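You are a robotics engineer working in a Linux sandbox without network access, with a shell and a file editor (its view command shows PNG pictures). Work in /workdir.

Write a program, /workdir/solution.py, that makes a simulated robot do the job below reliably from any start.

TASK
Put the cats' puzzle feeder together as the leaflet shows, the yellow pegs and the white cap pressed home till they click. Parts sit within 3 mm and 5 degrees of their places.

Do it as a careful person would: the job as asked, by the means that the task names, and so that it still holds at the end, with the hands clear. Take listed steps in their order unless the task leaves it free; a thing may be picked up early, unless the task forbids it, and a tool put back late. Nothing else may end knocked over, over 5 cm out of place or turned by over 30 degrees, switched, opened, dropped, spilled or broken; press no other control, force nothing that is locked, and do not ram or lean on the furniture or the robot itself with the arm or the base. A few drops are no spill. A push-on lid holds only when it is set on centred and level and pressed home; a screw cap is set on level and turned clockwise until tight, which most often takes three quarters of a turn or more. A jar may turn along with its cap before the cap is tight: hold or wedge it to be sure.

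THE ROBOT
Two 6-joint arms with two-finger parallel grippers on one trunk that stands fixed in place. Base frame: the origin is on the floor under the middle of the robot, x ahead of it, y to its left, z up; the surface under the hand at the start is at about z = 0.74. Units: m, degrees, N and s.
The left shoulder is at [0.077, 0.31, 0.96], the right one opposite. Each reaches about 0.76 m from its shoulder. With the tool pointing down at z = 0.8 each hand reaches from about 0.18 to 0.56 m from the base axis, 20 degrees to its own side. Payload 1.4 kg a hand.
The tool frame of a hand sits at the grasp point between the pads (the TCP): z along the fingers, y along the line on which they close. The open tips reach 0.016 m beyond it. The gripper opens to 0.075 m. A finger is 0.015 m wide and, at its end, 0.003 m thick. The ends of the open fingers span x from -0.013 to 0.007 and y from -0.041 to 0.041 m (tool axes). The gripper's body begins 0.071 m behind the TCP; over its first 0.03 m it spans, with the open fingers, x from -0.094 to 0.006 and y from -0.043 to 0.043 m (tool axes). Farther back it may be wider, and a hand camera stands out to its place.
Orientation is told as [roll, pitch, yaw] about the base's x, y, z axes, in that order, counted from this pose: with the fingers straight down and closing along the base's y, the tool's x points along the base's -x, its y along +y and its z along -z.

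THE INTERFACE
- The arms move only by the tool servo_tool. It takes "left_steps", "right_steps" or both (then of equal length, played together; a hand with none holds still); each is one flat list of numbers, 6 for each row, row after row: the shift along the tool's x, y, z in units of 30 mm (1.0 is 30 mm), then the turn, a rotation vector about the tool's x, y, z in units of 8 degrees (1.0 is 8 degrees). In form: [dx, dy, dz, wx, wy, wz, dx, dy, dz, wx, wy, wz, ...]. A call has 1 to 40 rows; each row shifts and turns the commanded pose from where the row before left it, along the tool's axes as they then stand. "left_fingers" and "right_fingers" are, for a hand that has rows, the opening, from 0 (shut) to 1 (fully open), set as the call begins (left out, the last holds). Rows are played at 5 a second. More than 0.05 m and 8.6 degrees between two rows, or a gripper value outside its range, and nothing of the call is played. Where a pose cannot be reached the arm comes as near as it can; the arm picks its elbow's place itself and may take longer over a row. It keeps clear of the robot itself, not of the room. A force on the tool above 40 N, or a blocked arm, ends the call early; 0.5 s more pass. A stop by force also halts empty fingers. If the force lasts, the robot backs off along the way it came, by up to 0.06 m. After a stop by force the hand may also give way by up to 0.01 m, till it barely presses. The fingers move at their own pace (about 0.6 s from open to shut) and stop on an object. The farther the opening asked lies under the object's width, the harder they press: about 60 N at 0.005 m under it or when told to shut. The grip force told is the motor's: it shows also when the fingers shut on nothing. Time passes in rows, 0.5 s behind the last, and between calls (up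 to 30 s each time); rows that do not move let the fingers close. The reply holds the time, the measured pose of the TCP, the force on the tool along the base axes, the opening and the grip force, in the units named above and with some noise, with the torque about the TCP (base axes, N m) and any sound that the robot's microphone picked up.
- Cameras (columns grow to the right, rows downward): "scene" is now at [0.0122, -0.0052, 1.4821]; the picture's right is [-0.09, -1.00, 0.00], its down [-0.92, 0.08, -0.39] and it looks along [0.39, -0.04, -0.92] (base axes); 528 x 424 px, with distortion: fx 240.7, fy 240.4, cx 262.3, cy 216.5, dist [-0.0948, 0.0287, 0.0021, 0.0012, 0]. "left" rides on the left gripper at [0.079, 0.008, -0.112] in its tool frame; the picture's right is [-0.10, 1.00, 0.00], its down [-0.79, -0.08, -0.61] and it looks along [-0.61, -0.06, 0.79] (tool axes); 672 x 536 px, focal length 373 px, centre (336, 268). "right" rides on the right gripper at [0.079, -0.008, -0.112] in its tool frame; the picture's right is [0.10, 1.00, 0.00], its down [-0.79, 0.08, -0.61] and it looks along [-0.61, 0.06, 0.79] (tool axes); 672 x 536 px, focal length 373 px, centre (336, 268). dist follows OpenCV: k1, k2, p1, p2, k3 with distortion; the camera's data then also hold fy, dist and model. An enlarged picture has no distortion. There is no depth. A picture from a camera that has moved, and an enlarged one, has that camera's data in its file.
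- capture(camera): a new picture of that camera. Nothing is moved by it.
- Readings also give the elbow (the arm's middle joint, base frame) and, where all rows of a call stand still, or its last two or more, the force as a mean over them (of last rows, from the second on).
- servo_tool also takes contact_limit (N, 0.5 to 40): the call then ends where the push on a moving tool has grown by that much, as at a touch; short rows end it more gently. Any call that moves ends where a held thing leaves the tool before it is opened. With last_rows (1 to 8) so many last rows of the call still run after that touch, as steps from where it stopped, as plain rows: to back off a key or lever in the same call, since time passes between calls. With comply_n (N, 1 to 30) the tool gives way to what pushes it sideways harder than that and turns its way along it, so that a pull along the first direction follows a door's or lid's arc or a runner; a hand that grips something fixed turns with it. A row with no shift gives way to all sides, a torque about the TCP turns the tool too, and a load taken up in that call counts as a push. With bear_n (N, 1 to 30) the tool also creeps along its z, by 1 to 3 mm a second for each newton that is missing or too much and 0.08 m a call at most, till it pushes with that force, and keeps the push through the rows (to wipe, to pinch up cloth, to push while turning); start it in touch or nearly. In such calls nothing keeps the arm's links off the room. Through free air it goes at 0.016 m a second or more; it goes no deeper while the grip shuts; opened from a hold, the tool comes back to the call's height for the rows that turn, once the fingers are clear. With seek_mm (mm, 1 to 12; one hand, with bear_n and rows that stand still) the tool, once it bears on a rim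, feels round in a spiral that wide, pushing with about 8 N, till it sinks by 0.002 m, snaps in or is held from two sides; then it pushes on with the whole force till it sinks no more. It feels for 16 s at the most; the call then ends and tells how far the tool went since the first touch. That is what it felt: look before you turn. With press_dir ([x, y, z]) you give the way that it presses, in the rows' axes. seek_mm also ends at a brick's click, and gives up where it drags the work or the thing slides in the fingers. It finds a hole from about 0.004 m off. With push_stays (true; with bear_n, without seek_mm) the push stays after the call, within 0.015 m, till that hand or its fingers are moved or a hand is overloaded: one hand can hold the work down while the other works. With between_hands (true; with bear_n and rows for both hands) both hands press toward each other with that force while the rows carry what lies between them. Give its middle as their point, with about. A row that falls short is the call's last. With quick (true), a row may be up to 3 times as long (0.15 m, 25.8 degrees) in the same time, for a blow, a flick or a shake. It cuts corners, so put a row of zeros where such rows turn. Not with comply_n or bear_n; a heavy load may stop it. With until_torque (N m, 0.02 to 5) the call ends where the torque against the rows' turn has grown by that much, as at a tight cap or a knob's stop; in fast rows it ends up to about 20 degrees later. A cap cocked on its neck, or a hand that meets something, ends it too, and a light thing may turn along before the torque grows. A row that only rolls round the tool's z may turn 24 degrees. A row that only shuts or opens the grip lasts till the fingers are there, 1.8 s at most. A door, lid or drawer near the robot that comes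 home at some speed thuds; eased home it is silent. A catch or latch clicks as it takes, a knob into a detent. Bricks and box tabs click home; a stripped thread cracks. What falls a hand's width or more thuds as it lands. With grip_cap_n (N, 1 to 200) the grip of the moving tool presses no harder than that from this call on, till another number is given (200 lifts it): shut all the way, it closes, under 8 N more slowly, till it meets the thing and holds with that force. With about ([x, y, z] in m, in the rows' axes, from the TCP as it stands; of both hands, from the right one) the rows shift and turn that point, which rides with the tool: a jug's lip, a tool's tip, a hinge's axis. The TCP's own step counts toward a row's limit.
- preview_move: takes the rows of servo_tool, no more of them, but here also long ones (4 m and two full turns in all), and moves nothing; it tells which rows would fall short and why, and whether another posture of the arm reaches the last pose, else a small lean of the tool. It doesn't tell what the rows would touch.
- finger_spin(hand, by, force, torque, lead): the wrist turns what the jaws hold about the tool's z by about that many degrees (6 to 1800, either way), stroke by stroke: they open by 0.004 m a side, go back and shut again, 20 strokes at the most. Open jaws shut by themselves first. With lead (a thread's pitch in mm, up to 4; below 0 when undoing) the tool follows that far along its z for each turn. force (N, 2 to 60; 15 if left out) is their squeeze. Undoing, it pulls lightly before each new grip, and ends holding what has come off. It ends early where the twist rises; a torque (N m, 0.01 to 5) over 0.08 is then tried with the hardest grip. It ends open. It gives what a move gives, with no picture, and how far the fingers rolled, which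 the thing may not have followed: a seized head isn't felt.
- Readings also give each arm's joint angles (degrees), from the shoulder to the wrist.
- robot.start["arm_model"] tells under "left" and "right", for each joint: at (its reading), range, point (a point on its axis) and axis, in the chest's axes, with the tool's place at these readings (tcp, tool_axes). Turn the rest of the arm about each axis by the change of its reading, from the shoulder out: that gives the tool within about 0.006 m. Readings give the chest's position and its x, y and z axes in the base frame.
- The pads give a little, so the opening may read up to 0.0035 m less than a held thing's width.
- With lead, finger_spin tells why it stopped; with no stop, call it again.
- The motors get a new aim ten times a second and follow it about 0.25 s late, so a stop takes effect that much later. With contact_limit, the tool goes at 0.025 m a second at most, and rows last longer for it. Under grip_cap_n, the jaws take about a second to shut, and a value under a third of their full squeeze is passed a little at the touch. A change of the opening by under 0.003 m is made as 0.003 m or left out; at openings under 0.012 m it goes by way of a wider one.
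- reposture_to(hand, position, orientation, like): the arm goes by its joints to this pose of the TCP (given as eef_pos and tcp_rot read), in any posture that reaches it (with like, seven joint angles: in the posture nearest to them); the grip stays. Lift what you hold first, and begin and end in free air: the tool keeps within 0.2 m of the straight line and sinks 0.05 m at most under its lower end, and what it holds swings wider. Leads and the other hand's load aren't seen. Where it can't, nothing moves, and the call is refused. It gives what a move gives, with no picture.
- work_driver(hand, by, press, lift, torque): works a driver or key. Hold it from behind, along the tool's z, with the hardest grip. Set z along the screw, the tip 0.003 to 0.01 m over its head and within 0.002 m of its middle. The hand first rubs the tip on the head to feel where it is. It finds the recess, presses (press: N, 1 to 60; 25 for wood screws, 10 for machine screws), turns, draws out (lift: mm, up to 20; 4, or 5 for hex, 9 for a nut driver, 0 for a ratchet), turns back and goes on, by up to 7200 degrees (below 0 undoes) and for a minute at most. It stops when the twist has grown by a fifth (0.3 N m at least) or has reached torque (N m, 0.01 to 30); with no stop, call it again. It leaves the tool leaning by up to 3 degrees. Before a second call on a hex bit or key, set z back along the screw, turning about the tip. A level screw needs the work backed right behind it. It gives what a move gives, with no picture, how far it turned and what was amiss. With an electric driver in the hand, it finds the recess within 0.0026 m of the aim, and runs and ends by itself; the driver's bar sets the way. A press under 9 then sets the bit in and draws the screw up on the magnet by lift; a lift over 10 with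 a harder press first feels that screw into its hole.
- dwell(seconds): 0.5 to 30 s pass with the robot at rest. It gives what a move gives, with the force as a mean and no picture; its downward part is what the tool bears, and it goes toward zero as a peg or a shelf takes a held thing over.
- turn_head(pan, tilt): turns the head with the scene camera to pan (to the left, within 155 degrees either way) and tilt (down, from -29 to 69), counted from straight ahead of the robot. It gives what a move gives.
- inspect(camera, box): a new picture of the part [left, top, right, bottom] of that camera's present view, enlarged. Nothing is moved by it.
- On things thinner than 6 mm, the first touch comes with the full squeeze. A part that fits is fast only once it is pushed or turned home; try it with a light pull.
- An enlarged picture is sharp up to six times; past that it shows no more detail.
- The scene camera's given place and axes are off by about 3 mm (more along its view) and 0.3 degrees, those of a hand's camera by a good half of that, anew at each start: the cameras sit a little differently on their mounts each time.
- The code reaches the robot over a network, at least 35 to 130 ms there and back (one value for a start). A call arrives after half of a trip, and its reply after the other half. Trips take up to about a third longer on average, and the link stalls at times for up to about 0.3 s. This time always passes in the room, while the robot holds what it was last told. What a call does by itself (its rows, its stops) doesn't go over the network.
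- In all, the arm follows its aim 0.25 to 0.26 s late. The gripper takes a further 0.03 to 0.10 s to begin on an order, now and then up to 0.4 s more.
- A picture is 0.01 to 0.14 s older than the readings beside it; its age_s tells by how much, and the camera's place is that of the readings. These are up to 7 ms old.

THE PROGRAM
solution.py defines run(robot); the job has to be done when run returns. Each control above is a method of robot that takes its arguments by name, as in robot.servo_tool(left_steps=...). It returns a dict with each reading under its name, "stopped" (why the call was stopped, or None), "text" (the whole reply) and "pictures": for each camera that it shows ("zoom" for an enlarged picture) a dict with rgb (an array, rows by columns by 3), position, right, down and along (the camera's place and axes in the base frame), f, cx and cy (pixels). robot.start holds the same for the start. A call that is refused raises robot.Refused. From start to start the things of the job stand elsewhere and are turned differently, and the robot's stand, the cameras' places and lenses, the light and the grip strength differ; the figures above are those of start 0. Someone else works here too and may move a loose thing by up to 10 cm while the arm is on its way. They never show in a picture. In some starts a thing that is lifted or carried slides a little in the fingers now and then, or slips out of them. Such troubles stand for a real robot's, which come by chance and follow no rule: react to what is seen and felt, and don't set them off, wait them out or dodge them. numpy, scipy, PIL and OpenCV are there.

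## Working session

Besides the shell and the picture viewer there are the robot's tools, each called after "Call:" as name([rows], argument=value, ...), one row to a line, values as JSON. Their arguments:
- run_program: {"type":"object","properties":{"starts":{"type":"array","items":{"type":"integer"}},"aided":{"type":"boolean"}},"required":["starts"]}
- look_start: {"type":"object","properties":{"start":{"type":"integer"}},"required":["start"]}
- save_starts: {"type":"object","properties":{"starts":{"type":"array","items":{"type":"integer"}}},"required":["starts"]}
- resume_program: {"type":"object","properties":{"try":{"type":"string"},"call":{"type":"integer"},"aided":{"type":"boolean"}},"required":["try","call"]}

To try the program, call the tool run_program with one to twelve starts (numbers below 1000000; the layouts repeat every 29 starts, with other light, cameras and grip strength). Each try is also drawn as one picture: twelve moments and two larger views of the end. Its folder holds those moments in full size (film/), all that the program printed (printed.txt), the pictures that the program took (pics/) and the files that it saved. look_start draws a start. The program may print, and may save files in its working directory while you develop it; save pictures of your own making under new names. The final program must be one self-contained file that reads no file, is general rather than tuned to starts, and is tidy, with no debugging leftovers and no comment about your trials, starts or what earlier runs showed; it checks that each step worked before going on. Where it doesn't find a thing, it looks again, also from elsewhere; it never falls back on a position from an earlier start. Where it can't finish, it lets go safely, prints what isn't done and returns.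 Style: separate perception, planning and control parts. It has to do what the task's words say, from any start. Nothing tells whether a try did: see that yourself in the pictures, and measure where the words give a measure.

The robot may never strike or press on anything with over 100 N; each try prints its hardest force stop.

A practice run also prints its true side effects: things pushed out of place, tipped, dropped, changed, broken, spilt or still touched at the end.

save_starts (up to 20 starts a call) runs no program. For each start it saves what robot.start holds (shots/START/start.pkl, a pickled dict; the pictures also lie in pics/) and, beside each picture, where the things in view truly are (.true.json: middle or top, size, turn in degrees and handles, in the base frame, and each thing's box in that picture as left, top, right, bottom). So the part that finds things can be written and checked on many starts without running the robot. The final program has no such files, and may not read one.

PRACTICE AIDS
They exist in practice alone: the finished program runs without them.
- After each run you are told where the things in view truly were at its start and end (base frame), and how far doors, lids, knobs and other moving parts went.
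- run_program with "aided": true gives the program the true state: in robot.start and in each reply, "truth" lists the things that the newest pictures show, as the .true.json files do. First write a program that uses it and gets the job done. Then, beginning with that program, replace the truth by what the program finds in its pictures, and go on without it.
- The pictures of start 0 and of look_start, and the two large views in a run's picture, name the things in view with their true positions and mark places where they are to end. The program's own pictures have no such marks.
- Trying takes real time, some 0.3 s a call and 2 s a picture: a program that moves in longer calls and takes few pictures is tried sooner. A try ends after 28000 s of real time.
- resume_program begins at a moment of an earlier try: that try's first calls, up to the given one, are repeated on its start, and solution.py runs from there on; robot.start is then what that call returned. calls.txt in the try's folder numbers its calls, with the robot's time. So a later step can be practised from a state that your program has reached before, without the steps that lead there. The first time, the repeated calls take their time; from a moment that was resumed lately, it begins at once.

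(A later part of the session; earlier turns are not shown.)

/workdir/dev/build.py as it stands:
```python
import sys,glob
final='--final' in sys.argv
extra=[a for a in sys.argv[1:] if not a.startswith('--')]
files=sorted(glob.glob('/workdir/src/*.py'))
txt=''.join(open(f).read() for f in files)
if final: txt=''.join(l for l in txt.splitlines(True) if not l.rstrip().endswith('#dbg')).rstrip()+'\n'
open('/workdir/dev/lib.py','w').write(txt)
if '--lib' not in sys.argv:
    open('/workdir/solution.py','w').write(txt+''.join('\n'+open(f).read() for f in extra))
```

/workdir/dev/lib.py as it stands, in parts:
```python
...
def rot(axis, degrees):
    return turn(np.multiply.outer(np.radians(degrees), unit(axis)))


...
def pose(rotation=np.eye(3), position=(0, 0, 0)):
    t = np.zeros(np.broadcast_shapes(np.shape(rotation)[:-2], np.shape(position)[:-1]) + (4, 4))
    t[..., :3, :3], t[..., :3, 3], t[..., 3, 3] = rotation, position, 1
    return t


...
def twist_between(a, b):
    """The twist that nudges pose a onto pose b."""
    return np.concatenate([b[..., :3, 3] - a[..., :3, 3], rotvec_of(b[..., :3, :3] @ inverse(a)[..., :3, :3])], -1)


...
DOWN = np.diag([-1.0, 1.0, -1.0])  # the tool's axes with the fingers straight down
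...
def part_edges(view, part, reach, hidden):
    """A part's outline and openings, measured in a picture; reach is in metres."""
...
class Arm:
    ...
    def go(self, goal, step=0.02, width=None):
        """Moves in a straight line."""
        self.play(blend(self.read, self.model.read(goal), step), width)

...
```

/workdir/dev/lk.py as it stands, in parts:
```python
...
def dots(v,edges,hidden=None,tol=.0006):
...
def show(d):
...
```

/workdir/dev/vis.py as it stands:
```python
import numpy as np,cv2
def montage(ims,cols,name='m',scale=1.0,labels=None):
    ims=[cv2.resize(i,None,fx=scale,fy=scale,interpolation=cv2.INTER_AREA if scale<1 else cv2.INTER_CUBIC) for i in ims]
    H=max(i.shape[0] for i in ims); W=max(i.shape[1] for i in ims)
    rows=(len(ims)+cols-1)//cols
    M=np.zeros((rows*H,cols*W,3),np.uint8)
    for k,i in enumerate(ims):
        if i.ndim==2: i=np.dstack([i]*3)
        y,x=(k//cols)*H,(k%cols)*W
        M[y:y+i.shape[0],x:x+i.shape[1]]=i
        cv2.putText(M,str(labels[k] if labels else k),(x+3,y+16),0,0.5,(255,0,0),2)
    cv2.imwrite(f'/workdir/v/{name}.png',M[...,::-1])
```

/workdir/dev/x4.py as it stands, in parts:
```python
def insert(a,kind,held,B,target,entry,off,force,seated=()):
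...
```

```bash
cd /workdir
cd runs/014_start3 && awk '$1>=225' log.txt | grep -vE "^\S+     go" | cut -c1-190 | head -70
```

```text
227   press 4 5 False z 69.11
228   held lid [0.2 0.1 -0.0 | 0.4 -0.7 0.3] score 0.89
229   board [-0.6 -0.4 -0.1 | 0.0 -0.0 -0.1] share 0.85
229 landed lid foot-entry [0.2 0.4 -7.2] miss [1.4 11.4 0.0] tilt 1.33
230   press 8 6 False z 68.54
231   held lid [0.0 0.0 -0.1 | 0.1 0.3 0.1] score 0.90
232   board [-0.2 -0.5 -0.7 | 0.1 -0.0 -0.1] share 0.85
233   let go z 67.30
236   board [-0.3 -0.7 1.0 | -0.0 0.1 -0.2] share 0.82
237   check lid [0.3 -1.6 -0.2] turn 0.70 score 0.90
237 finish lid [0.3 -1.6 -0.2] 0.70 0.90
246 SURVEY real 368 cpu 49 sim 277 [406.4 8.6] -48.63 seated 5 loose 8 trays 4
246 PICK lid [496.8 357.4 767.3] t 103.19 merit -0.82 left r0.43 tilt7 spin28 lean3 m29 (0, 0, -6, 0, 9, 0, 10, 110, 0) w48+14 scoop0
249   part lid [5.7 4.0 -15.1] turn 14.72 score 0.94
249 PICK lid [496.8 357.4 767.3] t 117.24 merit -0.81 left r0.43 tilt13 spin24 lean5 m34 (0, 0, -6, 0, 9, 0, 10, 130, 0) w48+14 scoop0
253   part lid [5.8 5.3 -15.0] turn 7.24 score 0.96
255   check lid [2.0 1.2 2.8] turn 2.92 score 0.32
255 SETBACK the lid has moved
256   let go z 45.20
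267 SURVEY real 392 cpu 55 sim 299 [406.4 8.5] -48.63 seated 5 loose 8 trays 4
267 PICK lid [496.8 357.3 767.3] t 103.22 merit -1.28 left r0.43 tilt47 spin27 lean26 m48 (0, 0, -6, 0, 9, 0, 10, 150, 0) w48+14 scoop0
270   part lid [-3.1 1.9 -10.8] turn 25.22 score 0.41
270 SETBACK the left hand doesn't see the lid where it was
271   let go z 80.18
281 SURVEY real 410 cpu 59 sim 315 [406.4 8.6] -48.64 seated 5 loose 8 trays 4
281 PICK lid [496.8 357.4 767.4] t 103.16 merit -1.42 left r0.44 tilt3 spin26 lean-1 m20 (0, 0, -6, 0, 9, 0, 10, 100, 0) w48+14 scoop0
284   part lid [4.2 5.9 -15.8] turn 27.23 score 0.96
284 PICK lid [496.8 357.4 767.4] t 130.10 merit -1.39 left r0.44 tilt16 spin24 lean-15 m19 (0, 0, -6, 0, 9, 0, 10, 120, 0) w48+14 scoop0
288   part lid [4.9 4.8 -15.8] turn 15.07 score 0.97
288 PICK lid [496.8 357.4 767.4] t 137.33 merit -1.29 left r0.44 tilt3 spin6 lean0 m25 (0, 0, -6, 0, 9, 0, 10, 140, 0) w48+14 scoop0
292   part lid [6.1 4.0 -16.0] turn 11.46 score 0.97
294   check lid [2.0 1.8 3.7] turn 1.45 score 0.31
294 SETBACK the lid has moved
295   let go z 44.15
305 SURVEY real 443 cpu 65 sim 340 [406.4 8.6] -48.63 seated 5 loose 8 trays 4
305 PICK lid [496.8 357.4 767.4] t 103.21 merit -1.86 left r0.44 tilt3 spin26 lean-1 m20 (0, 0, -6, 0, 9, 0, 10, 100, 0) w48+14 scoop0
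308   part lid [5.1 4.1 -15.7] turn 27.22 score 0.96
308 PICK lid [496.8 357.4 767.4] t 130.06 merit -1.74 left r0.44 tilt33 spin23 lean-31 m15 (0, 0, -6, 0, 9, 0, 10, 110, 0) w48+14 scoop0
312   part lid [0.5 5.3 -6.2] turn 17.74 score 0.85
312 PICK lid [496.8 357.4 767.4] t 134.00 merit -1.87 left r0.44 tilt4 spin0 lean-0 m17 (0, 0, -6, 0, 9, 0, 10, 130, 0) w48+14 scoop0
316   part lid [4.5 5.2 -15.7] turn 2.45 score 0.97
318   check lid [1.6 -0.0 -2.7] turn 7.68 score 0.96
321   grip 47.00
323   held lid [0.3 -0.2 -0.4 | 1.4 -10.9 6.4] score 0.95
323 ONWARD Handover -3.59 left r0.37 tilt64 spin3 lean-59 m29 right r0.38 tilt56 spin-47 lean56 m32
328   held lid [-0.4 -0.0 0.4 | 0.0 0.5 0.9] score 0.95
330   part lid [10.0 6.7 -3.3] turn 5.68 score 0.42
330 SETBACK the right hand doesn't see the lid where it was
331   let go z 157.05
335   let go z 172.40
336     ! ['heard: thud, thud'] None
345 SURVEY real 527 cpu 71 sim 393 [406.4 8.6] -48.63 seated 5 loose 7 trays 4
345 SETBACK no lid is to be seen
353 SURVEY real 541 cpu 75 sim 393 [406.4 8.5] -48.63 seated 5 loose 7 trays 4
353 SETBACK no lid is to be seen
361 SURVEY real 555 cpu 79 sim 393 [406.4 8.5] -48.63 seated 5 loose 7 trays 4
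361 SETBACK no lid is to be seen
369 SURVEY real 568 cpu 83 sim 393 [406.4 8.5] -48.63 seated 5 loose 7 trays 4
369 SETBACK no lid is to be seen
377 SURVEY real 581 cpu 87 sim 393 [406.4 8.5] -48.63 seated 5 loose 7 trays 4
377 SETBACK no lid is to be seen
385 SURVEY real 597 cpu 91 sim 393 [406.4 8.5] -48.63 seated 5 loose 7 trays 4
385 END real 597 cpu 91 sim 393
```

```bash
cd /workdir/runs/014_start1 && grep -E "SETBACK|landed|finish|PICK|ONWARD|DRAG|END|!" log.txt | cut -c1-190
```

```text
42 DRAG left r0.42 tilt0 spin-25 lean0 m28 21.30 [405.4 45.1] -26.45
60 PICK cup [274.4 278.0 757.9] t 0.66 merit -0.01 left r0.21 tilt21 spin6 lean3 m17 (0, 0, 8, 0, 9, 0, 8, 20, 0) w46+14 scoop0
65     ! ["left hand out of reach, approached as far as the arm can: row 3 (row 3: the arm would meet the robot's body; short by 0.005 m and 0.0 degrees)"] None
66     ! ["left hand out of reach, approached as far as the arm can: row 1 (row 1: the arm would meet the robot's body; short by 0.004 m and 0.0 degrees)"] None
69 ONWARD Seating -0.07 left r0.53 tilt20 spin-7 lean-2 m17 [528.3 42.0 802.5]
80 landed cup foot-entry [-0.0 -0.9 -13.7] miss [-9.9 7.0 0.0] tilt 0.77
87 finish cup [-1.2 -0.1 -0.1] 0.16 0.94
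97 PICK cup [517.6 375.5 763.9] t 0.57 merit -0.00 left r0.46 tilt10 spin-0 lean0 m26 (0, 0, 8, 0, 9, 0, 8, 10, 0) w46+14 scoop0
106 ONWARD Seating -0.34 left r0.45 tilt10 spin-2 lean-0 m29 [454.2 86.1 783.0]
117 landed cup foot-entry [0.5 1.0 -14.2] miss [-9.0 7.5 0.0] tilt 0.54
125 finish cup [-0.4 1.1 -0.3] 0.22 0.95
134 PICK cup [613.6 339.6 763.7] t 0.29 merit -0.06 left r0.55 tilt30 spin8 lean4 m25 (0, 0, 8, 0, 9, 0, 8, 30, 0) w46+14 scoop0
143 ONWARD Seating -0.60 left r0.36 tilt30 spin49 lean24 m50 [375.3 130.1 782.3]
154 landed cup foot-entry [-0.7 0.0 -12.9] miss [-19.4 -5.2 0.0] tilt 0.34
162 finish cup [-1.1 0.1 0.3] 0.16 0.94
171 PICK lid [485.8 516.3 754.9] t 1.79 merit -0.02 left r0.47 tilt22 spin-3 lean-1 m34 (0, 0, 7, 0, 9, 0, 9, 20, 0) w15+14 scoop0
180 ONWARD Seating -0.05 left r0.54 tilt21 spin-2 lean-1 m17 [531.5 39.7 809.4]
191 landed lid foot-entry [-0.2 -1.5 -7.7] miss [-7.5 3.5 0.0] tilt 0.88
199 finish lid [0.5 -2.2 -0.3] 1.19 0.89
208 PICK lid [397.8 381.5 758.8] t 16.89 merit -0.00 left r0.34 tilt17 spin-4 lean-1 m50 (0, 0, 7, 0, 9, 0, 9, 0, 0) w15+14 scoop0
217 ONWARD Seating -0.14 left r0.45 tilt1 spin-48 lean0 m21 [455.8 84.6 810.4]
228 landed lid foot-entry [-0.9 0.4 -8.1] miss [-1.2 4.7 0.0] tilt 0.35
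236 finish lid [-0.9 0.9 -0.8] 0.71 0.96
245 PICK lid [589.9 512.0 754.4] t 0.51 merit -0.06 left r0.57 tilt30 spin7 lean4 m21 (0, 0, 7, 0, 9, 0, 9, 30, 0) w15+14 scoop0
254 ONWARD Seating -0.16 left r0.36 tilt32 spin55 lean27 m51 [374.5 129.6 809.1]
265 landed lid foot-entry [1.1 -1.5 -6.9] miss [-9.5 -5.5 0.0] tilt 1.12
273 finish lid [1.2 1.7 0.0] 0.71 0.89
282 PICK tunnel [574.8 -195.0 768.2] t 22.65 merit -0.48 right r0.51 tilt11 spin-3 lean-8 m9 (0, 14, -3, 9, 0, 0, 8, 30, 0) w53+14 scoop0
292 ONWARD Seating -0.29 right r0.42 tilt30 spin5 lean4 m48 [308.3 33.4 785.3]
305 landed tunnel foot-entry [-0.4 0.8 -11.4] miss [-8.6 -15.4 0.0] tilt 0.20
313 finish tunnel [-0.1 0.8 0.4] 0.41 0.88
323 PICK peg [520.4 -286.9 755.3] t 95.58 merit -0.08 right r0.45 tilt14 spin-58 lean-12 m30 (0, 0, -9, 0, 9, 0, 10, 110, 0) w16+14 scoop0
332 ONWARD Handover -1.08 right r0.37 tilt64 spin26 lean58 m30 left r0.37 tilt61 spin-59 lean-60 m28
360 landed peg foot-entry [0.9 -1.0 -4.9] miss [-1.3 1.6 0.0] tilt 0.42
367 SETBACK the left hand doesn't see the board where it was
369     ! ["left hand out of reach, approached as far as the arm can: row 1 (row 1: the arm can't take that pose from this posture; short by 0.0 m and 4.0 degrees)"] None
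370     ! ['left hand out of reach, approached as far as the arm can: row 1 (row 1: joint 4 at its end (1 is at the shoulder); short by 0.024 m and 0.0 degrees)'] None
371     ! ['left hand out of reach, approached as far as the arm can: row 1 (row 1: joint 4 at its end (1 is at the shoulder); short by 0.006 m and 0.0 degrees)'] None
372     ! ['left hand out of reach, approached as far as the arm can: row 1 (row 1: joint 4 at its end (1 is at the shoulder); short by 0.009 m and 0.0 degrees)'] None
381 PICK lid [461.7 -30.9 779.1] t 138.98 merit -0.83 right r0.48 tilt19 spin3 lean1 m29 (0, 0, -6, 0, 9, 0, 10, -120, 0) w48+14 scoop0
391 ONWARD Handover -4.11 right r0.43 tilt50 spin-81 lean50 m37 left r0.42 tilt80 spin-86 lean-59 m26
420 SETBACK the left hand doesn't see the board where it was
439 PICK lid [318.8 -147.5 755.3] t 2.66 merit -0.03 right r0.30 tilt18 spin-1 lean1 m40 (0, 0, 7, 0, 9, 0, 9, 20, 0) w15+14 scoop0
448 ONWARD Seating -0.10 right r0.54 tilt21 spin33 lean11 m15 [511.4 -8.8 808.2]
460 landed lid foot-entry [3.4 2.7 19.9] miss [11.9 24.8 0.0] tilt 2.75
474 landed lid foot-entry [7.0 2.8 -0.1] miss [7.0 2.7 0.0] tilt 2.38
487 landed lid foot-entry [1.6 1.6 -7.3] miss [-1.1 -6.2 0.0] tilt 0.60
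495 finish lid [-0.0 -0.1 -0.2] 1.19 0.89
504 PICK tunnel [213.6 -94.0 768.9] t 21.55 merit -0.30 right r0.26 tilt16 spin-35 lean10 m31 (0, 0, -3, 9, 0, 0, 8, -10, 0) w53+14 scoop0
507 SETBACK the right hand doesn't see the tunnel where it was
518 PICK tunnel [213.6 -94.1 768.9] t 21.69 merit -0.57 left r0.42 tilt29 spin-89 lean25 m24 (0, 0, -3, 9, 0, 0, 8, -10, 0) w53+14 scoop0
519     ! ["left hand out of reach, approached as far as the arm can: row 33 (row 33: the arm would meet the robot's body; short by 0.007 m and 2.0 degrees)"] None
520     ! ["left hand out of reach, approached as far as the arm can: row 1 (row 1: the arm would meet the robot's body; short by 0.02 m and 3.0 degrees)"] None
521 PICK tunnel [234.7 -85.7 768.9] t 24.95 merit -0.32 left r0.42 tilt44 spin75 lean44 m32 (0, 0, -3, 9, 0, 0, 8, 20, 0) w53+14 scoop0
523     ! ["left hand out of reach, approached as far as the arm can: row 1 (row 1: the arm would meet the robot's body; short by 0.007 m and 0.0 degrees)"] None
524 SETBACK the left hand doesn't see the tunnel where it was
535 PICK tunnel [213.6 -94.1 768.9] t 21.75 merit -0.57 left r0.42 tilt29 spin-89 lean25 m24 (0, 0, -3, 9, 0, 0, 8, -10, 0) w53+14 scoop0
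536     ! ["left hand out of reach, approached as far as the arm can: row 33 (row 33: the arm would meet the robot's body; short by 0.006 m and 1.0 degrees)"] None
537     ! ["left hand out of reach, approached as far as the arm can: row 1 (row 1: the arm would meet the robot's body; short by 0.02 m and 3.0 degrees)"] None
538 PICK tunnel [234.5 -85.8 768.9] t 27.08 merit -0.47 left r0.43 tilt13 spin-108 lean-2 m10 (0, 0, -3, 9, 0, 0, 8, 30, 0) w53+14 scoop0
541 SETBACK the left hand doesn't see the tunnel where it was
552 PICK tunnel [213.6 -94.0 768.9] t 21.66 merit -0.61 left r0.42 tilt29 spin-89 lean25 m24 (0, 0, -3, 9, 0, 0, 8, -10, 0) w53+14 scoop0
553     ! ["left hand out of reach, approached as far as the arm can: row 32 (row 32: the arm would meet the robot's body; short by 0.007 m and 2.0 degrees)"] None
554     ! ["left hand out of reach, approached as far as the arm can: row 1 (row 1: the arm would meet the robot's body; short by 0.021 m and 3.0 degrees)"] None
555 PICK tunnel [237.2 -85.6 768.9] t 26.99 merit -0.77 right r0.28 tilt18 spin-43 lean-2 m33 (0, -14, -3, 9, 0, 0, 8, -10, 0) w53+14 scoop0
559 PICK tunnel [217.7 -85.7 768.9] t 20.49 merit -0.74 left r0.42 tilt16 spin-20 lean12 m34 (0, 0, 25, 0, 9, 0, 8, 20, 0) w56+14 scoop0
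563 SETBACK it isn't clear how the tunnel lies
574 PICK tunnel [213.6 -94.1 768.9] t 21.67 merit -0.61 left r0.42 tilt29 spin-89 lean25 m24 (0, 0, -3, 9, 0, 0, 8, -10, 0) w53+14 scoop0
575     ! ["left hand out of reach, approached as far as the arm can: row 33 (row 33: the arm would meet the robot's body; short by 0.008 m and 2.0 degrees)"] None
576     ! ["left hand out of reach, approached as far as the arm can: row 1 (row 1: the arm would meet the robot's body; short by 0.021 m and 3.0 degrees)"] None
577 PICK tunnel [235.1 -85.8 768.9] t 25.89 merit -0.81 right r0.28 tilt17 spin-43 lean-1 m34 (0, -14, -3, 9, 0, 0, 8, -10, 0) w53+14 scoop0
581 PICK tunnel [217.4 -83.8 768.9] t 19.58 merit -0.71 left r0.42 tilt15 spin-20 lean11 m35 (0, 0, 25, 0, 9, 0, 8, 20, 0) w56+14 scoop0
585 SETBACK it isn't clear how the tunnel lies
596 PICK tunnel [213.6 -93.9 768.9] t 21.72 merit -0.62 left r0.42 tilt29 spin-89 lean25 m24 (0, 0, -3, 9, 0, 0, 8, -10, 0) w53+14 scoop0
597     ! ["left hand out of reach, approached as far as the arm can: row 32 (row 32: the arm would meet the robot's body; short by 0.012 m and 3.0 degrees)"] None
598     ! ["left hand out of reach, approached as far as the arm can: row 1 (row 1: the arm would meet the robot's body; short by 0.022 m and 4.0 degrees)"] None
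599 PICK tunnel [236.7 -85.7 768.9] t 25.93 merit -0.74 right r0.28 tilt17 spin-43 lean-3 m35 (0, -14, -3, 9, 0, 0, 8, -10, 0) w53+14 scoop0
603 PICK tunnel [216.1 -89.2 768.9] t 19.40 merit -0.73 left r0.42 tilt17 spin-20 lean12 m34 (0, 0, 25, 0, 9, 0, 8, 20, 0) w56+14 scoop0
607 SETBACK it isn't clear how the tunnel lies
618 PICK tunnel [213.6 -94.0 768.9] t 21.55 merit -0.61 left r0.42 tilt29 spin-89 lean25 m25 (0, 0, -3, 9, 0, 0, 8, -10, 0) w53+14 scoop0
619     ! ["left hand out of reach, approached as far as the arm can: row 33 (row 33: the arm would meet the robot's body; short by 0.008 m and 2.0 degrees)"] None
620     ! ["left hand out of reach, approached as far as the arm can: row 1 (row 1: the arm would meet the robot's body; short by 0.021 m and 3.0 degrees)"] None
621 PICK tunnel [235.6 -85.8 768.9] t 25.61 merit -0.80 right r0.28 tilt17 spin-43 lean-1 m34 (0, -14, -3, 9, 0, 0, 8, -10, 0) w53+14 scoop0
625 PICK tunnel [218.3 -81.1 768.9] t 12.45 merit -0.51 left r0.42 tilt18 spin-20 lean-6 m39 (0, 0, 25, 0, 9, 0, 8, 30, 0) w56+14 scoop0
632     ! ["left hand out of reach, approached as far as the arm can: row 2 (row 2: the arm would meet the robot's body; short by 0.003 m and 0.0 degrees)"] None
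633     ! ["left hand out of reach, approached as far as the arm can: row 1 (row 1: the arm would meet the robot's body; short by 0.004 m and 0.0 degrees)"] None
634 SETBACK the left fingers shut to 0.0000 m instead of 0.0560 m
645 PICK tunnel [213.7 -94.0 768.9] t 21.66 merit -0.62 left r0.42 tilt29 spin-89 lean25 m24 (0, 0, -3, 9, 0, 0, 8, -10, 0) w53+14 scoop0
646     ! ["left hand out of reach, approached as far as the arm can: row 34 (row 34: the arm would meet the robot's body; short by 0.027 m and 6.0 degrees)", 'stops so far: 1', "stopped in 
646 SETBACK the left arm was stopped: stopped in row 34 (left hand): the arm was blocked (arm near the robot's body); the commanded pose is now the measured one
647     ! ['stops so far: 1'] None
648     ! ['stops so far: 1'] None
649     ! ['stops so far: 1'] None
657 END real 1324 cpu 165 sim 896
```

```bash
cd /workdir/runs/014_start1 && awk '$1>=356 && $1<=381' log.txt | cut -c1-200; awk '$1>=412 && $1<=424' log.txt | cut -c1-200; cd ../014_start7;  awk '$1>=676 && $1<=694' log.txt | cut -c1-200; cd /workdir; python3 dev/lk.py 014_start1 360 365 367 381 420 c=3 s=.6
```

```text
356     go l [1.2 -0.5 0.9 | -0.1 -0.1 -0.1] w 14.00
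357     go l [-0.5 -0.1 0.3 | -0.0 -0.0 -0.0] w 14.00
358   press 4 3 False z 76.40
359   held peg [-0.1 -0.1 0.3 | 0.1 0.2 -0.4] score 0.89
360   board [-0.1 0.3 -0.2 | 0.0 -0.0 -0.0] share 0.84
360 landed peg foot-entry [0.9 -1.0 -4.9] miss [-1.3 1.6 0.0] tilt 0.42
361   press 30 8 False z 69.08
362     go l [0.6 -0.3 -50.7 | 0.5 0.5 0.0] w 14.00
363     go l [-2.0 2.0 -23.9 | 1.6 1.7 -0.0] w 14.00
366   held peg [-0.6 -0.1 -1.0 | 0.4 -4.4 -0.1] score 0.76
367   board [5.1 -7.6 0.1 | -0.0 0.0 -0.0] share 0.11
367 SETBACK the left hand doesn't see the board where it was
369     ! ["left hand out of reach, approached as far as the arm can: row 1 (row 1: the arm can't take that pose from this posture; short by 0.0 m and 4.0 degrees)"] None
369   let go z 183.70
370     ! ['left hand out of reach, approached as far as the arm can: row 1 (row 1: joint 4 at its end (1 is at the shoulder); short by 0.024 m and 0.0 degrees)'] None
370     go l [-2.9 3.0 -27.8 | 0.6 0.6 -0.1] w 30.20
371     ! ['left hand out of reach, approached as far as the arm can: row 1 (row 1: joint 4 at its end (1 is at the shoulder); short by 0.006 m and 0.0 degrees)'] None
371     go l [-0.0 1.7 -21.3 | -0.3 -0.4 -0.2] w 30.20
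372     ! ['left hand out of reach, approached as far as the arm can: row 1 (row 1: joint 4 at its end (1 is at the shoulder); short by 0.009 m and 0.0 degrees)'] None
372     go l [-1.8 2.7 -21.0 | 0.0 -0.2 -0.3] w 30.20
381 SURVEY real 681 cpu 80 sim 435 [407.4 -2.0] -33.53 seated 5 loose 8 trays 4
381 PICK lid [461.7 -30.9 779.1] t 138.98 merit -0.83 right r0.48 tilt19 spin3 lean1 m29 (0, 0, -6, 0, 9, 0, 10, -120, 0) w48+14 scoop0
412   board [6.7 -4.8 2.9 | -0.5 -0.4 -0.2] share 0.57
414   held lid [-0.5 -0.0 0.4 | 0.1 0.3 0.2] score 0.89
415   board [-7.8 4.4 -2.0 | 0.1 0.1 0.0] share 0.48
416     go l [3.8 -2.9 10.9 | -0.7 -1.2 -0.1] w 13.80
417     go l [5.6 -2.1 19.8 | -0.8 -1.8 0.0] w 13.80
418   press 4 5 False z 95.39
419   held lid [0.5 0.1 -0.3 | -0.0 -0.1 -0.1] score 0.93
420   board [-1.8 0.3 -0.8 | 0.2 0.2 0.0] share 0.44
420 SETBACK the left hand doesn't see the board where it was
421     go l [-7.7 6.0 -30.9 | 2.0 3.1 0.1] w 13.80
676   press 4 3 False z 76.06
677   held peg [-0.2 -0.0 0.3 | 0.2 0.7 -0.2] score 0.88
678   board [0.8 0.9 -0.1 | -0.0 -0.0 0.1] share 0.64
678 landed peg foot-entry [-0.4 -1.5 -4.5] miss [-0.1 2.6 0.0] tilt 0.79
679   press 30 8 False z 68.29
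680     go l [-0.3 0.2 -49.6 | -0.1 -0.1 -0.5] w 14.10
681     go l [-3.9 1.4 -24.8 | 1.8 2.0 -1.0] w 14.10
682     go l [-3.7 8.0 -8.9 | 2.7 0.7 -0.2] w 14.10
684   held peg [0.3 0.0 -0.4 | -0.4 -0.3 0.4] score 0.93
685   board [0.6 -2.5 0.2 | -0.1 -0.0 -0.0] share 0.03
685 SETBACK the left hand doesn't see the board where it was
690   press 2 3 False z 30.65
691   let go z 30.04
693   let go z 78.01Traceback (most recent call last):
  File "/workdir/dev/lk.py", line 42, in <module>
    ims.append(show(rd(glob.glob(f'/workdir/runs/{run}/L{int(x):04d}_*.pkl')[0]))); lab.append(run[4:].replace('start','')+':'+x)
                       ~~~~~~~~~~~~~~~~~~~~~~~~~~~~~~~~~~~~~~~~~~~~~~~~~~~~~^^^
IndexError: list index out of range
```

View /workdir/runs/014_start1/film.png

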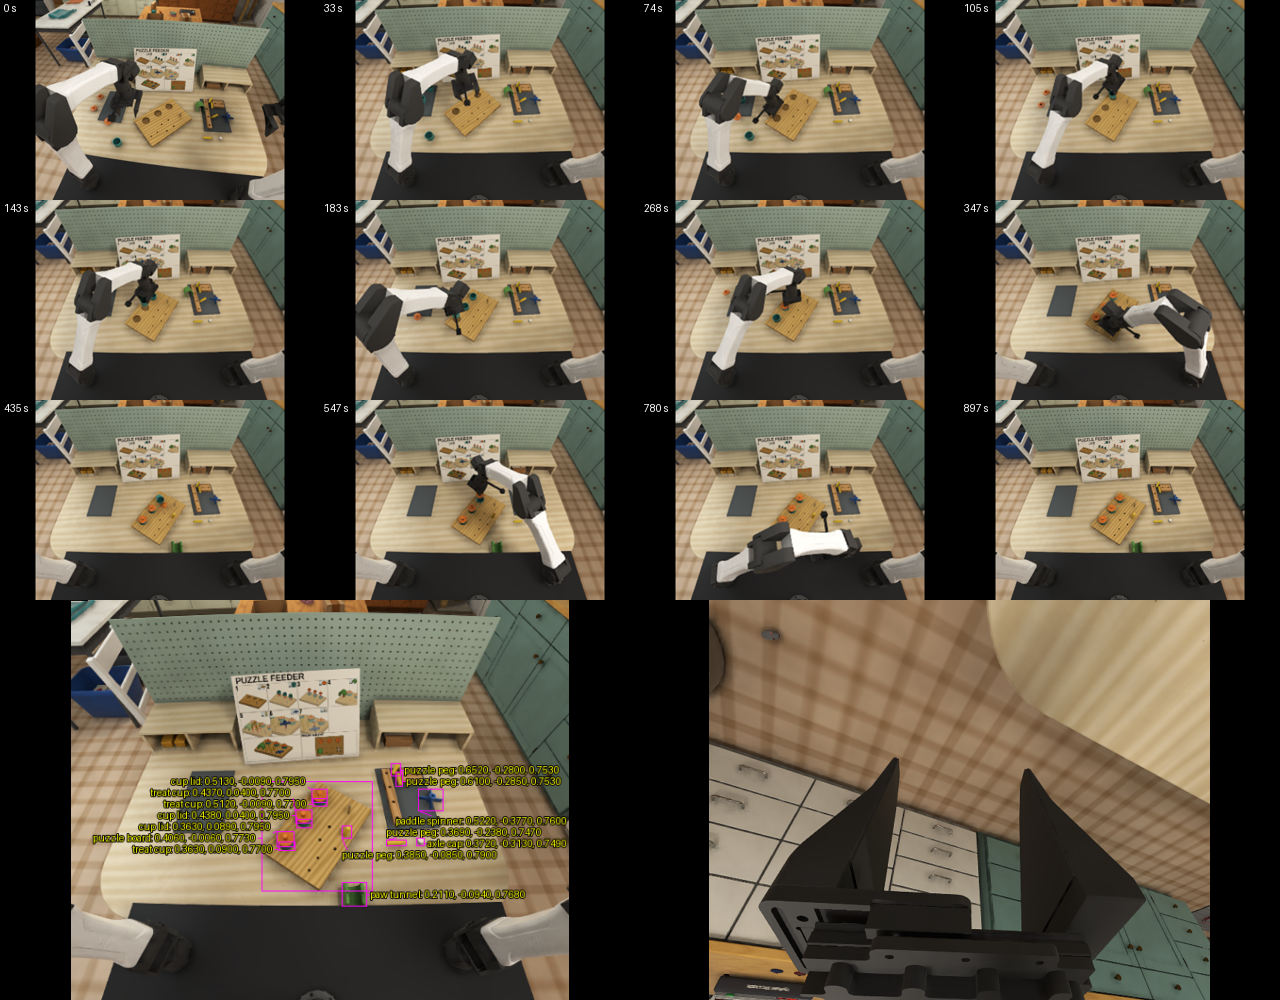

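```bash
cd /workdir/runs/014_start4 && grep -E "SETBACK|landed|finish|PICK|ONWARD|DRAG|END|!" log.txt | cut -c1-170 | head -75
```

```text
42 DRAG left r0.49 tilt0 spin52 lean-0 m13 42.60 [404.9 52.6] -25.40
60 PICK cup [531.4 344.0 764.0] t 0.89 merit -0.03 left r0.47 tilt21 spin7 lean3 m33 (0, 0, 8, 0, 9, 0, 8, 20, 0) w46+14 scoop0
62 PICK cup [512.1 355.1 764.0] t 0.96 merit -0.03 left r0.45 tilt21 spin5 lean3 m36 (0, 0, 8, 0, 9, 0, 8, 20, 0) w46+14 scoop0
64 SETBACK the left hand doesn't see the cup where it was
75 PICK cup [456.8 374.6 763.9] t 0.65 merit -0.02 left r0.40 tilt21 spin4 lean2 m44 (0, 0, 8, 0, 9, 0, 8, 20, 0) w46+14 scoop0
84 ONWARD Seating -0.06 left r0.53 tilt20 spin1 lean0 m20 [539.7 81.2 784.8]
96 landed cup foot-entry [1.5 0.4 -14.1] miss [-11.9 7.2 0.0] tilt 0.42
104 finish cup [0.2 0.4 0.2] 0.14 0.95
113 PICK cup [246.1 258.6 758.0] t 0.53 merit -0.00 left r0.19 tilt10 spin3 lean1 m22 (0, 0, 8, 0, 9, 0, 8, 10, 0) w46+14 scoop0
122 ONWARD Seating -0.00 left r0.44 tilt10 spin-4 lean-0 m30 [459.3 116.4 785.4]
133 landed cup foot-entry [-0.5 -0.3 -14.0] miss [-9.6 5.6 0.0] tilt 0.27
141 finish cup [-1.3 0.3 0.2] 0.17 0.95
150 PICK cup [612.2 334.1 763.7] t 0.30 merit -0.05 left r0.55 tilt20 spin-0 lean-0 m13 (0, 0, 8, 0, 9, 0, 8, 20, 0) w46+14 scoop0
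159 ONWARD Seating -0.38 left r0.35 tilt20 spin1 lean0 m51 [376.0 152.4 783.1]
170 landed cup foot-entry [0.1 0.1 -13.9] miss [-13.1 7.0 0.0] tilt 0.57
178 finish cup [-0.9 0.8 0.3] 0.19 0.95
187 PICK lid [531.0 463.8 757.8] t 14.56 merit -0.07 left r0.50 tilt7 spin52 lean2 m18 (0, 0, 7, 0, 9, 0, 9, 20, 0) w15+14 scoop0
196 ONWARD Seating -0.07 left r0.53 tilt21 spin16 lean6 m20 [540.1 80.3 810.5]
207 landed lid foot-entry [1.1 0.7 -6.6] miss [-6.3 2.2 0.0] tilt 0.80
215 finish lid [0.5 0.6 0.4] 1.11 0.95
224 PICK lid [399.0 382.3 759.3] t 21.61 merit -0.03 left r0.34 tilt22 spin-6 lean-2 m47 (0, 0, 7, 0, 9, 0, 9, 0, 0) w15+14 scoop0
233 ONWARD Seating -0.07 left r0.44 tilt1 spin1 lean-0 m19 [460.8 115.6 809.9]
244 landed lid foot-entry [2.7 0.1 -7.8] miss [-1.0 2.0 0.0] tilt 0.67
252 finish lid [2.8 -0.7 -0.4] 1.07 0.96
261 PICK lid [631.6 438.0 760.8] t 2.13 merit -0.10 left r0.58 tilt32 spin24 lean15 m16 (0, 0, 7, 0, 9, 0, 9, 30, 0) w15+14 scoop0
270 ONWARD Seating -0.18 left r0.35 tilt31 spin61 lean28 m51 [373.4 148.5 809.1]
281 landed lid foot-entry [-1.4 -0.5 -6.9] miss [-11.3 -5.6 0.0] tilt 1.72
289 finish lid [0.3 -0.2 -0.2] 0.99 0.88
298 PICK tunnel [563.8 -152.6 768.1] t 90.37 merit -0.54 right r0.53 tilt20 spin-23 lean-8 m17 (0, -21, 27, 0, 0, 9, 10, 20, 0) w3+14 scoop0
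308 ONWARD Handover -3.72 right r0.39 tilt49 spin-52 lean47 m41 left r0.38 tilt64 spin-13 lean-58 m30
336 landed tunnel foot-entry [-0.4 0.0 -10.9] miss [4.7 9.9 0.0] tilt 0.86
344 finish tunnel [-0.7 -0.7 -0.2] 0.55 0.89
354 PICK peg [425.2 -435.6 747.9] t 90.99 merit -0.00 right r0.40 tilt11 spin14 lean3 m39 (0, 0, -9, 0, 9, 0, 10, -80, 0) w16+14 scoop0
363 ONWARD Handover -1.10 right r0.43 tilt30 spin-91 lean26 m27 left r0.41 tilt54 spin77 lean-4 m29
390 landed peg foot-entry [0.3 -1.0 -4.6] miss [-0.5 1.6 0.0] tilt 0.38
405 landed peg foot-entry [1.6 -3.9 -2.4] miss [1.1 -2.6 0.0] tilt 1.08
418 landed peg foot-entry [-0.1 -1.3 -5.1] miss [0.0 1.6 0.0] tilt 1.18
425 SETBACK the board has moved
426     ! ['left hand out of reach, approached as far as the arm can: row 4 (row 4: joint 4 at its end (1 is at the shoulder); short by 0.006 m and 0.0 degrees)'] None
427     ! ['heard: thud'] None
428     ! ['left hand out of reach, approached as far as the arm can: row 1 (row 1: joint 4 at its end (1 is at the shoulder); short by 0.006 m and 0.0 degrees)'] None
429     ! ['left hand out of reach, approached as far as the arm can: row 2 (row 2: joint 4 at its end (1 is at the shoulder); short by 0.011 m and 0.0 degrees)'] None
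430     ! ['left hand out of reach, approached as far as the arm can: row 1 (row 1: joint 4 at its end (1 is at the shoulder); short by 0.008 m and 0.0 degrees)'] None
439 PICK peg [422.2 13.0 774.0] t 86.18 merit -0.03 left r0.47 tilt6 spin-34 lean-3 m21 (0, 0, -9, 0, 9, 0, 10, -80, 0) w16+14 scoop0
447     ! ['stopped in row 4 (left hand): the held thing left the tool; the commanded pose is now the measured one'] stopped in row 4 (left hand): the held thing left the
447 SETBACK the left arm was stopped: stopped in row 4 (left hand): the held thing left the tool; the commanded pose is now the measured one
458 PICK peg [430.3 0.1 774.4] t 82.88 merit -0.11 right r0.47 tilt27 spin69 lean26 m29 (0, 0, -9, 0, 9, 0, 10, 110, 0) w16+14 scoop0
467 ONWARD Handover -1.12 right r0.37 tilt64 spin25 lean58 m30 left r0.37 tilt63 spin-37 lean-60 m28
494 landed peg foot-entry [-0.4 -2.5 -2.3] miss [-1.3 -1.2 0.0] tilt 0.93
509 landed peg foot-entry [1.8 0.9 -2.2] miss [0.6 2.1 0.0] tilt 0.58
522 landed peg foot-entry [1.2 -1.2 -4.8] miss [-1.3 1.3 0.0] tilt 0.69
523     ! ['heard: snap'] None
528 finish peg [1.0 -0.7 -2.2] 0.37 0.93
537 PICK peg [347.7 -233.3 749.4] t 83.88 merit -0.13 right r0.29 tilt26 spin82 lean26 m36 (0, 0, -9, 0, 9, 0, 10, 110, 0) w16+14 scoop0
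546 ONWARD Handover -1.16 right r0.37 tilt64 spin25 lean58 m30 left r0.37 tilt64 spin-37 lean-61 m27
575 landed peg foot-entry [0.9 -0.7 -4.4] miss [-1.3 1.4 0.0] tilt 1.08
589 landed peg foot-entry [1.1 -0.8 -4.2] miss [-1.2 1.4 0.0] tilt 0.19
603 landed peg foot-entry [2.2 -3.3 -2.1] miss [1.1 -2.2 0.0] tilt 0.64
616 landed peg foot-entry [1.1 -0.8 -4.3] miss [-1.3 1.4 0.0] tilt 0.53
630 landed peg foot-entry [1.1 -0.9 -4.4] miss [-1.3 1.4 0.0] tilt 0.47
644 landed peg foot-entry [3.2 -2.6 -1.8] miss [2.2 -1.6 0.0] tilt 0.77
657 landed peg foot-entry [1.2 -0.9 -4.5] miss [-1.4 1.6 0.0] tilt 0.65
671 landed peg foot-entry [1.3 -0.9 -4.1] miss [-1.1 1.2 0.0] tilt 0.50
674 SETBACK the peg doesn't go in
686 PICK peg [443.8 16.5 783.3] t 2.56 merit -0.00 left r0.47 tilt12 spin1 lean-2 m23 (0, 0, 17, 0, 9, 0, 10, 10, 0) w15+14 scoop0
695 ONWARD Seating -0.00 left r0.47 tilt9 spin2 lean1 m22 [438.3 16.9 808.1]
706 landed peg foot-entry [1.1 -0.7 -4.4] miss [-1.3 1.2 0.0] tilt 1.19
720 landed peg foot-entry [0.9 -0.5 -3.8] miss [-1.0 1.1 0.0] tilt 0.62
734 landed peg foot-entry [0.2 -2.2 -1.8] miss [-0.7 -1.5 0.0] tilt 0.65
749 landed peg foot-entry [1.1 -0.7 -4.1] miss [-1.0 1.1 0.0] tilt 0.34
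763 landed peg foot-entry [3.8 -4.4 -1.8] miss [2.9 -3.7 0.0] tilt 1.09
776 landed peg foot-entry [3.1 -1.3 -2.0] miss [2.1 -0.4 0.0] tilt 0.45
789 landed peg foot-entry [1.0 -0.6 -4.3] miss [-1.3 1.3 0.0] tilt 0.95
803 landed peg foot-entry [2.3 -2.2 -1.7] miss [1.4 -1.4 0.0] tilt 0.78
804 SETBACK the peg doesn't go in
```

```bash
cd /workdir && cat > dev/y1.py <<'E'
def run(robot):
    r=robot.dwell(seconds=0.5)
    side='left' if r['left_grip_width']<0.025 and r['left_eef_pos'][2]<.86 else 'right'
    def rd(r):
        roll,pitch,yaw=r[side+'_tcp_rot']; return pose(rot(Z, yaw) @ rot(Y, pitch) @ rot(X, roll) @ DOWN, r[side + "_eef_pos"])
    T=rd(r); print(side,T[:3,3],r[side+'_tcp_rot'],r[side+'_force'])
    def pr(tag,r):
        t=twist_between(T,rd(r))
        print(tag,'t',r['time'],(t[:3]*1000).round(1),np.degrees(t[3:]).round(1),r[side+'_force'],r[side+'_grip_width'],[l[:160] for l in r['text'].split('\n') if not l.startswith(('left','right','chest','head','time'))])
    r=robot.servo_tool(**{side+'_steps':[0]*6*20},bear_n=30,press_dir=(-T[2,:3]).tolist()); pr('bear',r)
    pr('stay',robot.servo_tool(**{side+'_steps':[0]*6*2}))
    pr('open',robot.servo_tool(**{side+'_steps':[0]*6*2,side+'_fingers':.4}))
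    pr('dwell',robot.dwell(seconds=1))
    for i in range(9):
        r=robot.servo_tool(**{side+'_steps':[*(T[2,:3]/3),0,0,0]}); pr('step',r)
E
python3 dev/build.py dev/y1.py
```

```text
(no output)
```

Call:
resume_program(try="014_start7", call=848, aided=true)

```text
start 7: the program ran to its end; ended at 913 s after 14 calls; force stops 0; side effects: none; picture: runs/017_start7/film.png
truly, at the start (base frame, m): puzzle board middle [0.445, -0.057, 0.773], turned 98.0 degrees; treat cup middle [0.464, 0.19, 0.763], turned 66.0 degrees; cup lid middle [0.311, 0.385, 0.754], turned -152.0 degrees; treat cup middle [0.468, 0.3, 0.764], turned 86.0 degrees; cup lid middle [0.585, 0.401, 0.754], turned -103.0 degrees; treat cup middle [0.617, 0.249, 0.764], turned 159.0 degrees; cup lid middle [0.506, 0.424, 0.754], turned 106.0 degrees; paw tunnel middle [0.62, -0.424, 0.777], turned -86.0 degrees; paddle spinner middle [0.526, -0.431, 0.76], turned -41.0 degrees; puzzle peg middle [0.34, -0.381, 0.747], turned 137.0 degrees; puzzle peg middle [0.505, -0.345, 0.777], turned 4.0 degrees; puzzle peg middle [0.658, -0.487, 0.747], turned -88.0 degrees; puzzle peg middle [0.641, -0.364, 0.753], turned 98.0 degrees; axle cap middle [0.394, -0.407, 0.749], turned -132.0 degrees; spinner board middle [0.538, -0.395, 0.75], turned -86.0 degrees; cup board middle [0.53, 0.275, 0.743], turned -90.0 degrees
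truly, at the end (base frame, m): puzzle board middle [0.374, -0.011, 0.773], turned 121.0 degrees; treat cup middle [0.279, 0.037, 0.77], turned 98.0 degrees; cup lid middle [0.327, -0.039, 0.795], turned 139.0 degrees; treat cup middle [0.374, -0.117, 0.77], turned 42.0 degrees; cup lid middle [0.28, 0.037, 0.795], turned -163.0 degrees; treat cup middle [0.326, -0.04, 0.77], turned 165.0 degrees; cup lid middle [0.374, -0.117, 0.795], turned 30.0 degrees; paw tunnel middle [0.466, -0.072, 0.784], turned -58.0 degrees; paddle spinner middle [0.525, -0.431, 0.76], turned -41.0 degrees; puzzle peg middle [0.407, -0.024, 0.784], turned -54.0 degrees; puzzle peg middle [0.452, 0.003, 0.783], turned 63.0 degrees; puzzle peg middle [0.425, 0.047, 0.783], turned 75.0 degrees; puzzle peg middle [0.381, 0.02, 0.783], turned -127.0 degrees; axle cap middle [0.394, -0.407, 0.749], turned -132.0 degrees; cup board middle [0.53, 0.275, 0.743], turned -90.0 degrees; puzzle leaflet middle [0.798, -0.108, 0.873], turned -88.0 degrees
left [0.3816 0.0165 0.8209] [-1.4, -9.8, -48.4] [-0.8, 0.1, 3.1]
bear t 900.9 [ -0.6  -0.8 -13.6] [-0.2 -0.2 -0. ] [-6.1, 5.0, 27.7] 0.0138 ['heard: snap']
stay t 901.8 [ -0.6  -0.8 -13.6] [-0.2 -0.2 -0. ] [-5.8, 6.3, 28.4] 0.0138 []
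open t 903.9 [-1.  -0.3 -9.9] [-0.3 -0.1  0.2] [-0.1, 1.0, 1.3] 0.0297 []
dwell t 905.5 [ -1.   -0.3 -10. ] [-0.3 -0.1  0.2] [-1.0, 0.1, 0.9] 0.0297 []
step t 906.3 [  2.8  -4.3 -38.1] [-0.9 -0.8  0.2] [-1.0, 0.5, 16.8] 0.0297 []
step t 907.1 [  3.   -3.9 -37.3] [-0.9 -0.8  0.2] [-0.6, -0.3, 10.4] 0.0297 []
step t 907.9 [  3.   -3.8 -36.7] [-1.  -0.9  0.2] [1.3, -2.2, 5.5] 0.0297 []
step t 908.6 [  3.   -3.5 -36.3] [-1.  -0.9 -0.1] [-2.5, 1.6, 2.7] 0.0297 []
step t 909.4 [ -3.8   1.7 -35. ] [ 0.3  0.5 -0.2] [-2.1, 1.3, -1.1] 0.0297 []
step t 910.2 [ -2.3   0.6 -23.9] [ 0.   0.3 -0.2] [0.3, 0.0, -1.6] 0.0297 []
step t 911.0 [ -2.2   0.5 -14.5] [ 0.   0.3 -0.2] [0.3, -1.9, -0.8] 0.0297 []
step t 911.8 [-2.3 -0.2 -4.8] [ 0.   0.3 -0.3] [3.3, -4.3, -0.8] 0.0297 []
step t 912.6 [-1.8  1.   6.1] [ 0.   0.3 -0.2] [-1.2, 0.1, -1.1] 0.0297 []
```

```bash
cd /workdir
python3 dev/lk.py 014_start3 253 255 270 294 330 014_start7 720 c=3 s=.7
```

```text
(no output)
```

View /workdir/v/m.png

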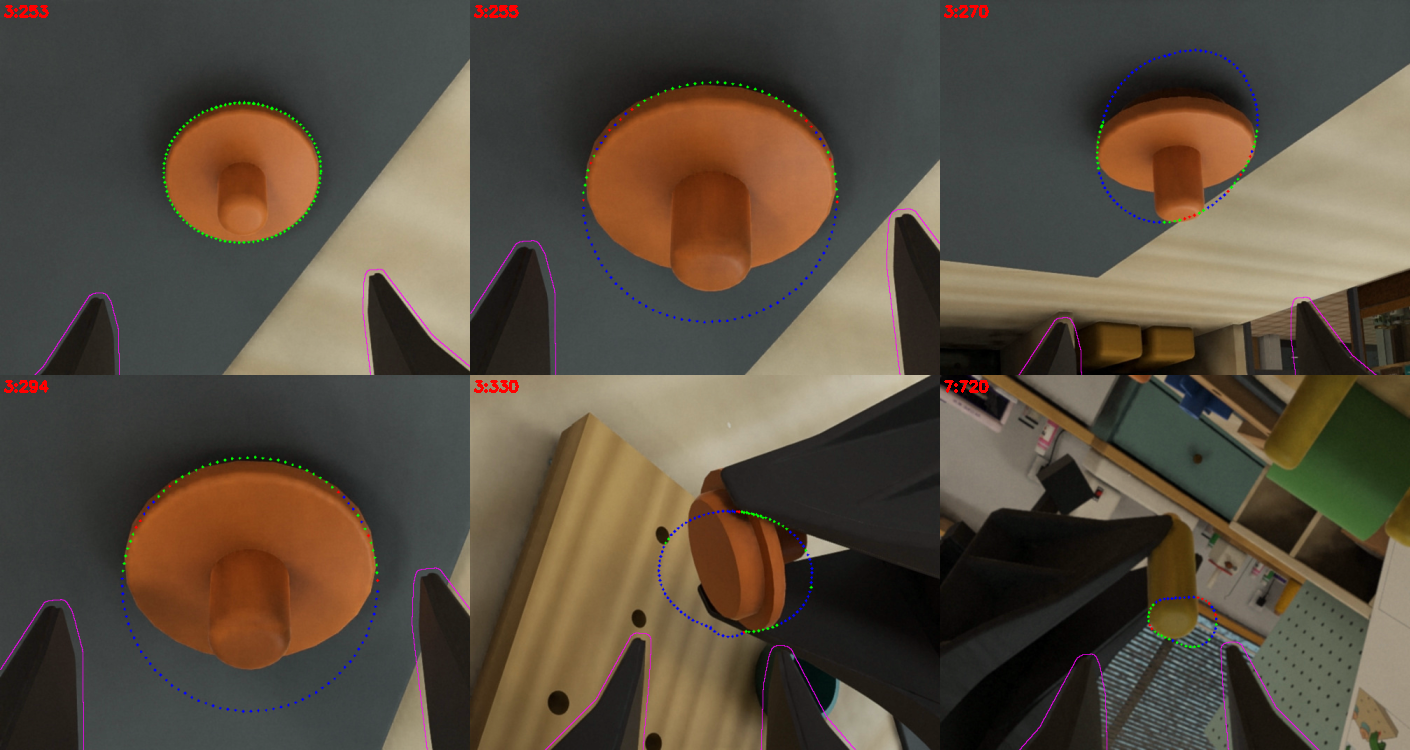

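```bash
cd /workdir && awk '$1>=703 && $1<=726' runs/014_start7/log.txt | cut -c1-170; grep -B7 "held thing left" runs/014_start4/log.txt | grep -v SETBACK | cut -c1-150; python3 - <<'E'
import sys; sys.path.insert(0,'dev')
from lk import *
import glob
ims=[]
for n in (713,718,720):
    try: d=rd('014_start7',n)
    except IndexError: continue
    ims.append(show(d))
    if n==720: ims.append(dots(d['view'],part_edges(d['view'],d['part'],.0006,d['hidden']),d['hidden']))
montage(ims,2,scale=.8)
E
```

```text
703 SURVEY real 1216 cpu 89 sim 715 [370.1 -24.1] 120.50 seated 9 loose 4 trays 4
703 PICK peg [320.5 221.6 748.4] t 91.34 merit -0.07 right r0.57 tilt29 spin-4 lean-2 m19 (0, 0, -9, 0, 9, 0, 10, 120, 0) w16+14 scoop0
705   part peg [1.1 6.2 1.3] turn 2.11 score 0.84
707   check peg [-2.3 -0.6 0.9] turn 0.83 score 0.93
708     go r [-1.2 3.8 1.0 | 0.3 -0.1 0.1] w 30.60
709     go r [0.5 -1.1 4.5 | 0.1 -0.1 -0.2] w 30.60
710   grip 14.40
713   held peg [-2.2 0.5 -0.3 | -0.2 0.1 -0.8] score 0.87
713 ONWARD Handover -1.06 right r0.42 tilt56 spin51 lean35 m41 left r0.41 tilt76 spin20 lean-51 m32
718   held peg [0.4 -0.2 -0.8 | 0.1 -0.0 -0.2] score 0.86
720   part peg [18.4 -8.7 13.9] turn 143.68 score 0.37
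720 SETBACK the left hand doesn't see the peg where it was
721   let go z 141.68
439 SURVEY real 830 cpu 105 sim 526 [429.2 47.4] -29.86 seated 7 loose 6 trays 4
439 PICK peg [422.2 13.0 774.0] t 86.18 merit -0.03 left r0.47 tilt6 spin-34 lean-3 m21 (0, 0, -9, 0, 9, 0, 10, -80, 0) w16+14 scoop0
441   part peg [2.2 -0.6 -1.7] turn 7.20 score 0.93
443   check peg [-0.1 -0.3 0.9] turn 0.25 score 0.94
444     go l [1.1 2.2 4.6 | -0.2 -0.2 -0.0] w 29.40
445     go l [1.0 0.7 1.9 | -0.2 -0.2 -0.1] w 29.40
446   grip 14.50
447     ! ['stopped in row 4 (left hand): the held thing left the tool; the commanded pose is now the measured one'] stopped in row 4 (left hand): the
--
967 SURVEY real 1842 cpu 160 sim 1077 [429.2 47.4] -29.88 seated 8 loose 5 trays 4
967 PICK peg [426.3 12.5 773.7] t 87.96 merit -0.00 right r0.49 tilt8 spin-2 lean-0 m16 (0, 0, -9, 0, 9, 0, 10, -80, 0) w16+14 scoop0
970   part peg [2.9 0.7 0.8] turn 5.05 score 0.92
972   check peg [-0.4 0.2 2.4] turn 0.83 score 0.95
973     go r [0.1 -2.4 1.5 | 0.1 -0.1 0.1] w 29.10
974     go r [2.3 -0.3 5.2 | 0.4 -0.5 0.1] w 29.10
975   grip 14.10
976     ! ['stopped in row 4 (right hand): the held thing left the tool; the commanded pose is now the measured one'] stopped in row 4 (right hand): t
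--
1071   board [-0.5 -0.4 -0.1 | 0.0 -0.0 0.0] share 0.79
1071 landed peg foot-entry [2.8 -1.2 -1.9] miss [1.2 -1.8 0.0] tilt 1.90
1072     go l [-1.7 1.4 -12.4 | 0.5 1.1 0.0] w 13.30
1075   held peg [0.6 -0.0 -0.8 | -0.1 -1.9 -0.1] score 0.89
1076   board [-0.3 -1.2 0.5 | -0.0 0.0 -0.2] share 0.77
1078   held peg [4.1 1.2 12.4 | 1.4 -29.5 0.1] score 0.57
1079   board [0.3 1.3 -0.2 | 0.1 -0.0 0.2] share 0.72
1080     ! ['stopped in row 1 (left hand): the held thing left the tool; the commanded pose is now the measured one'] stopped in row 1 (left hand): th
```

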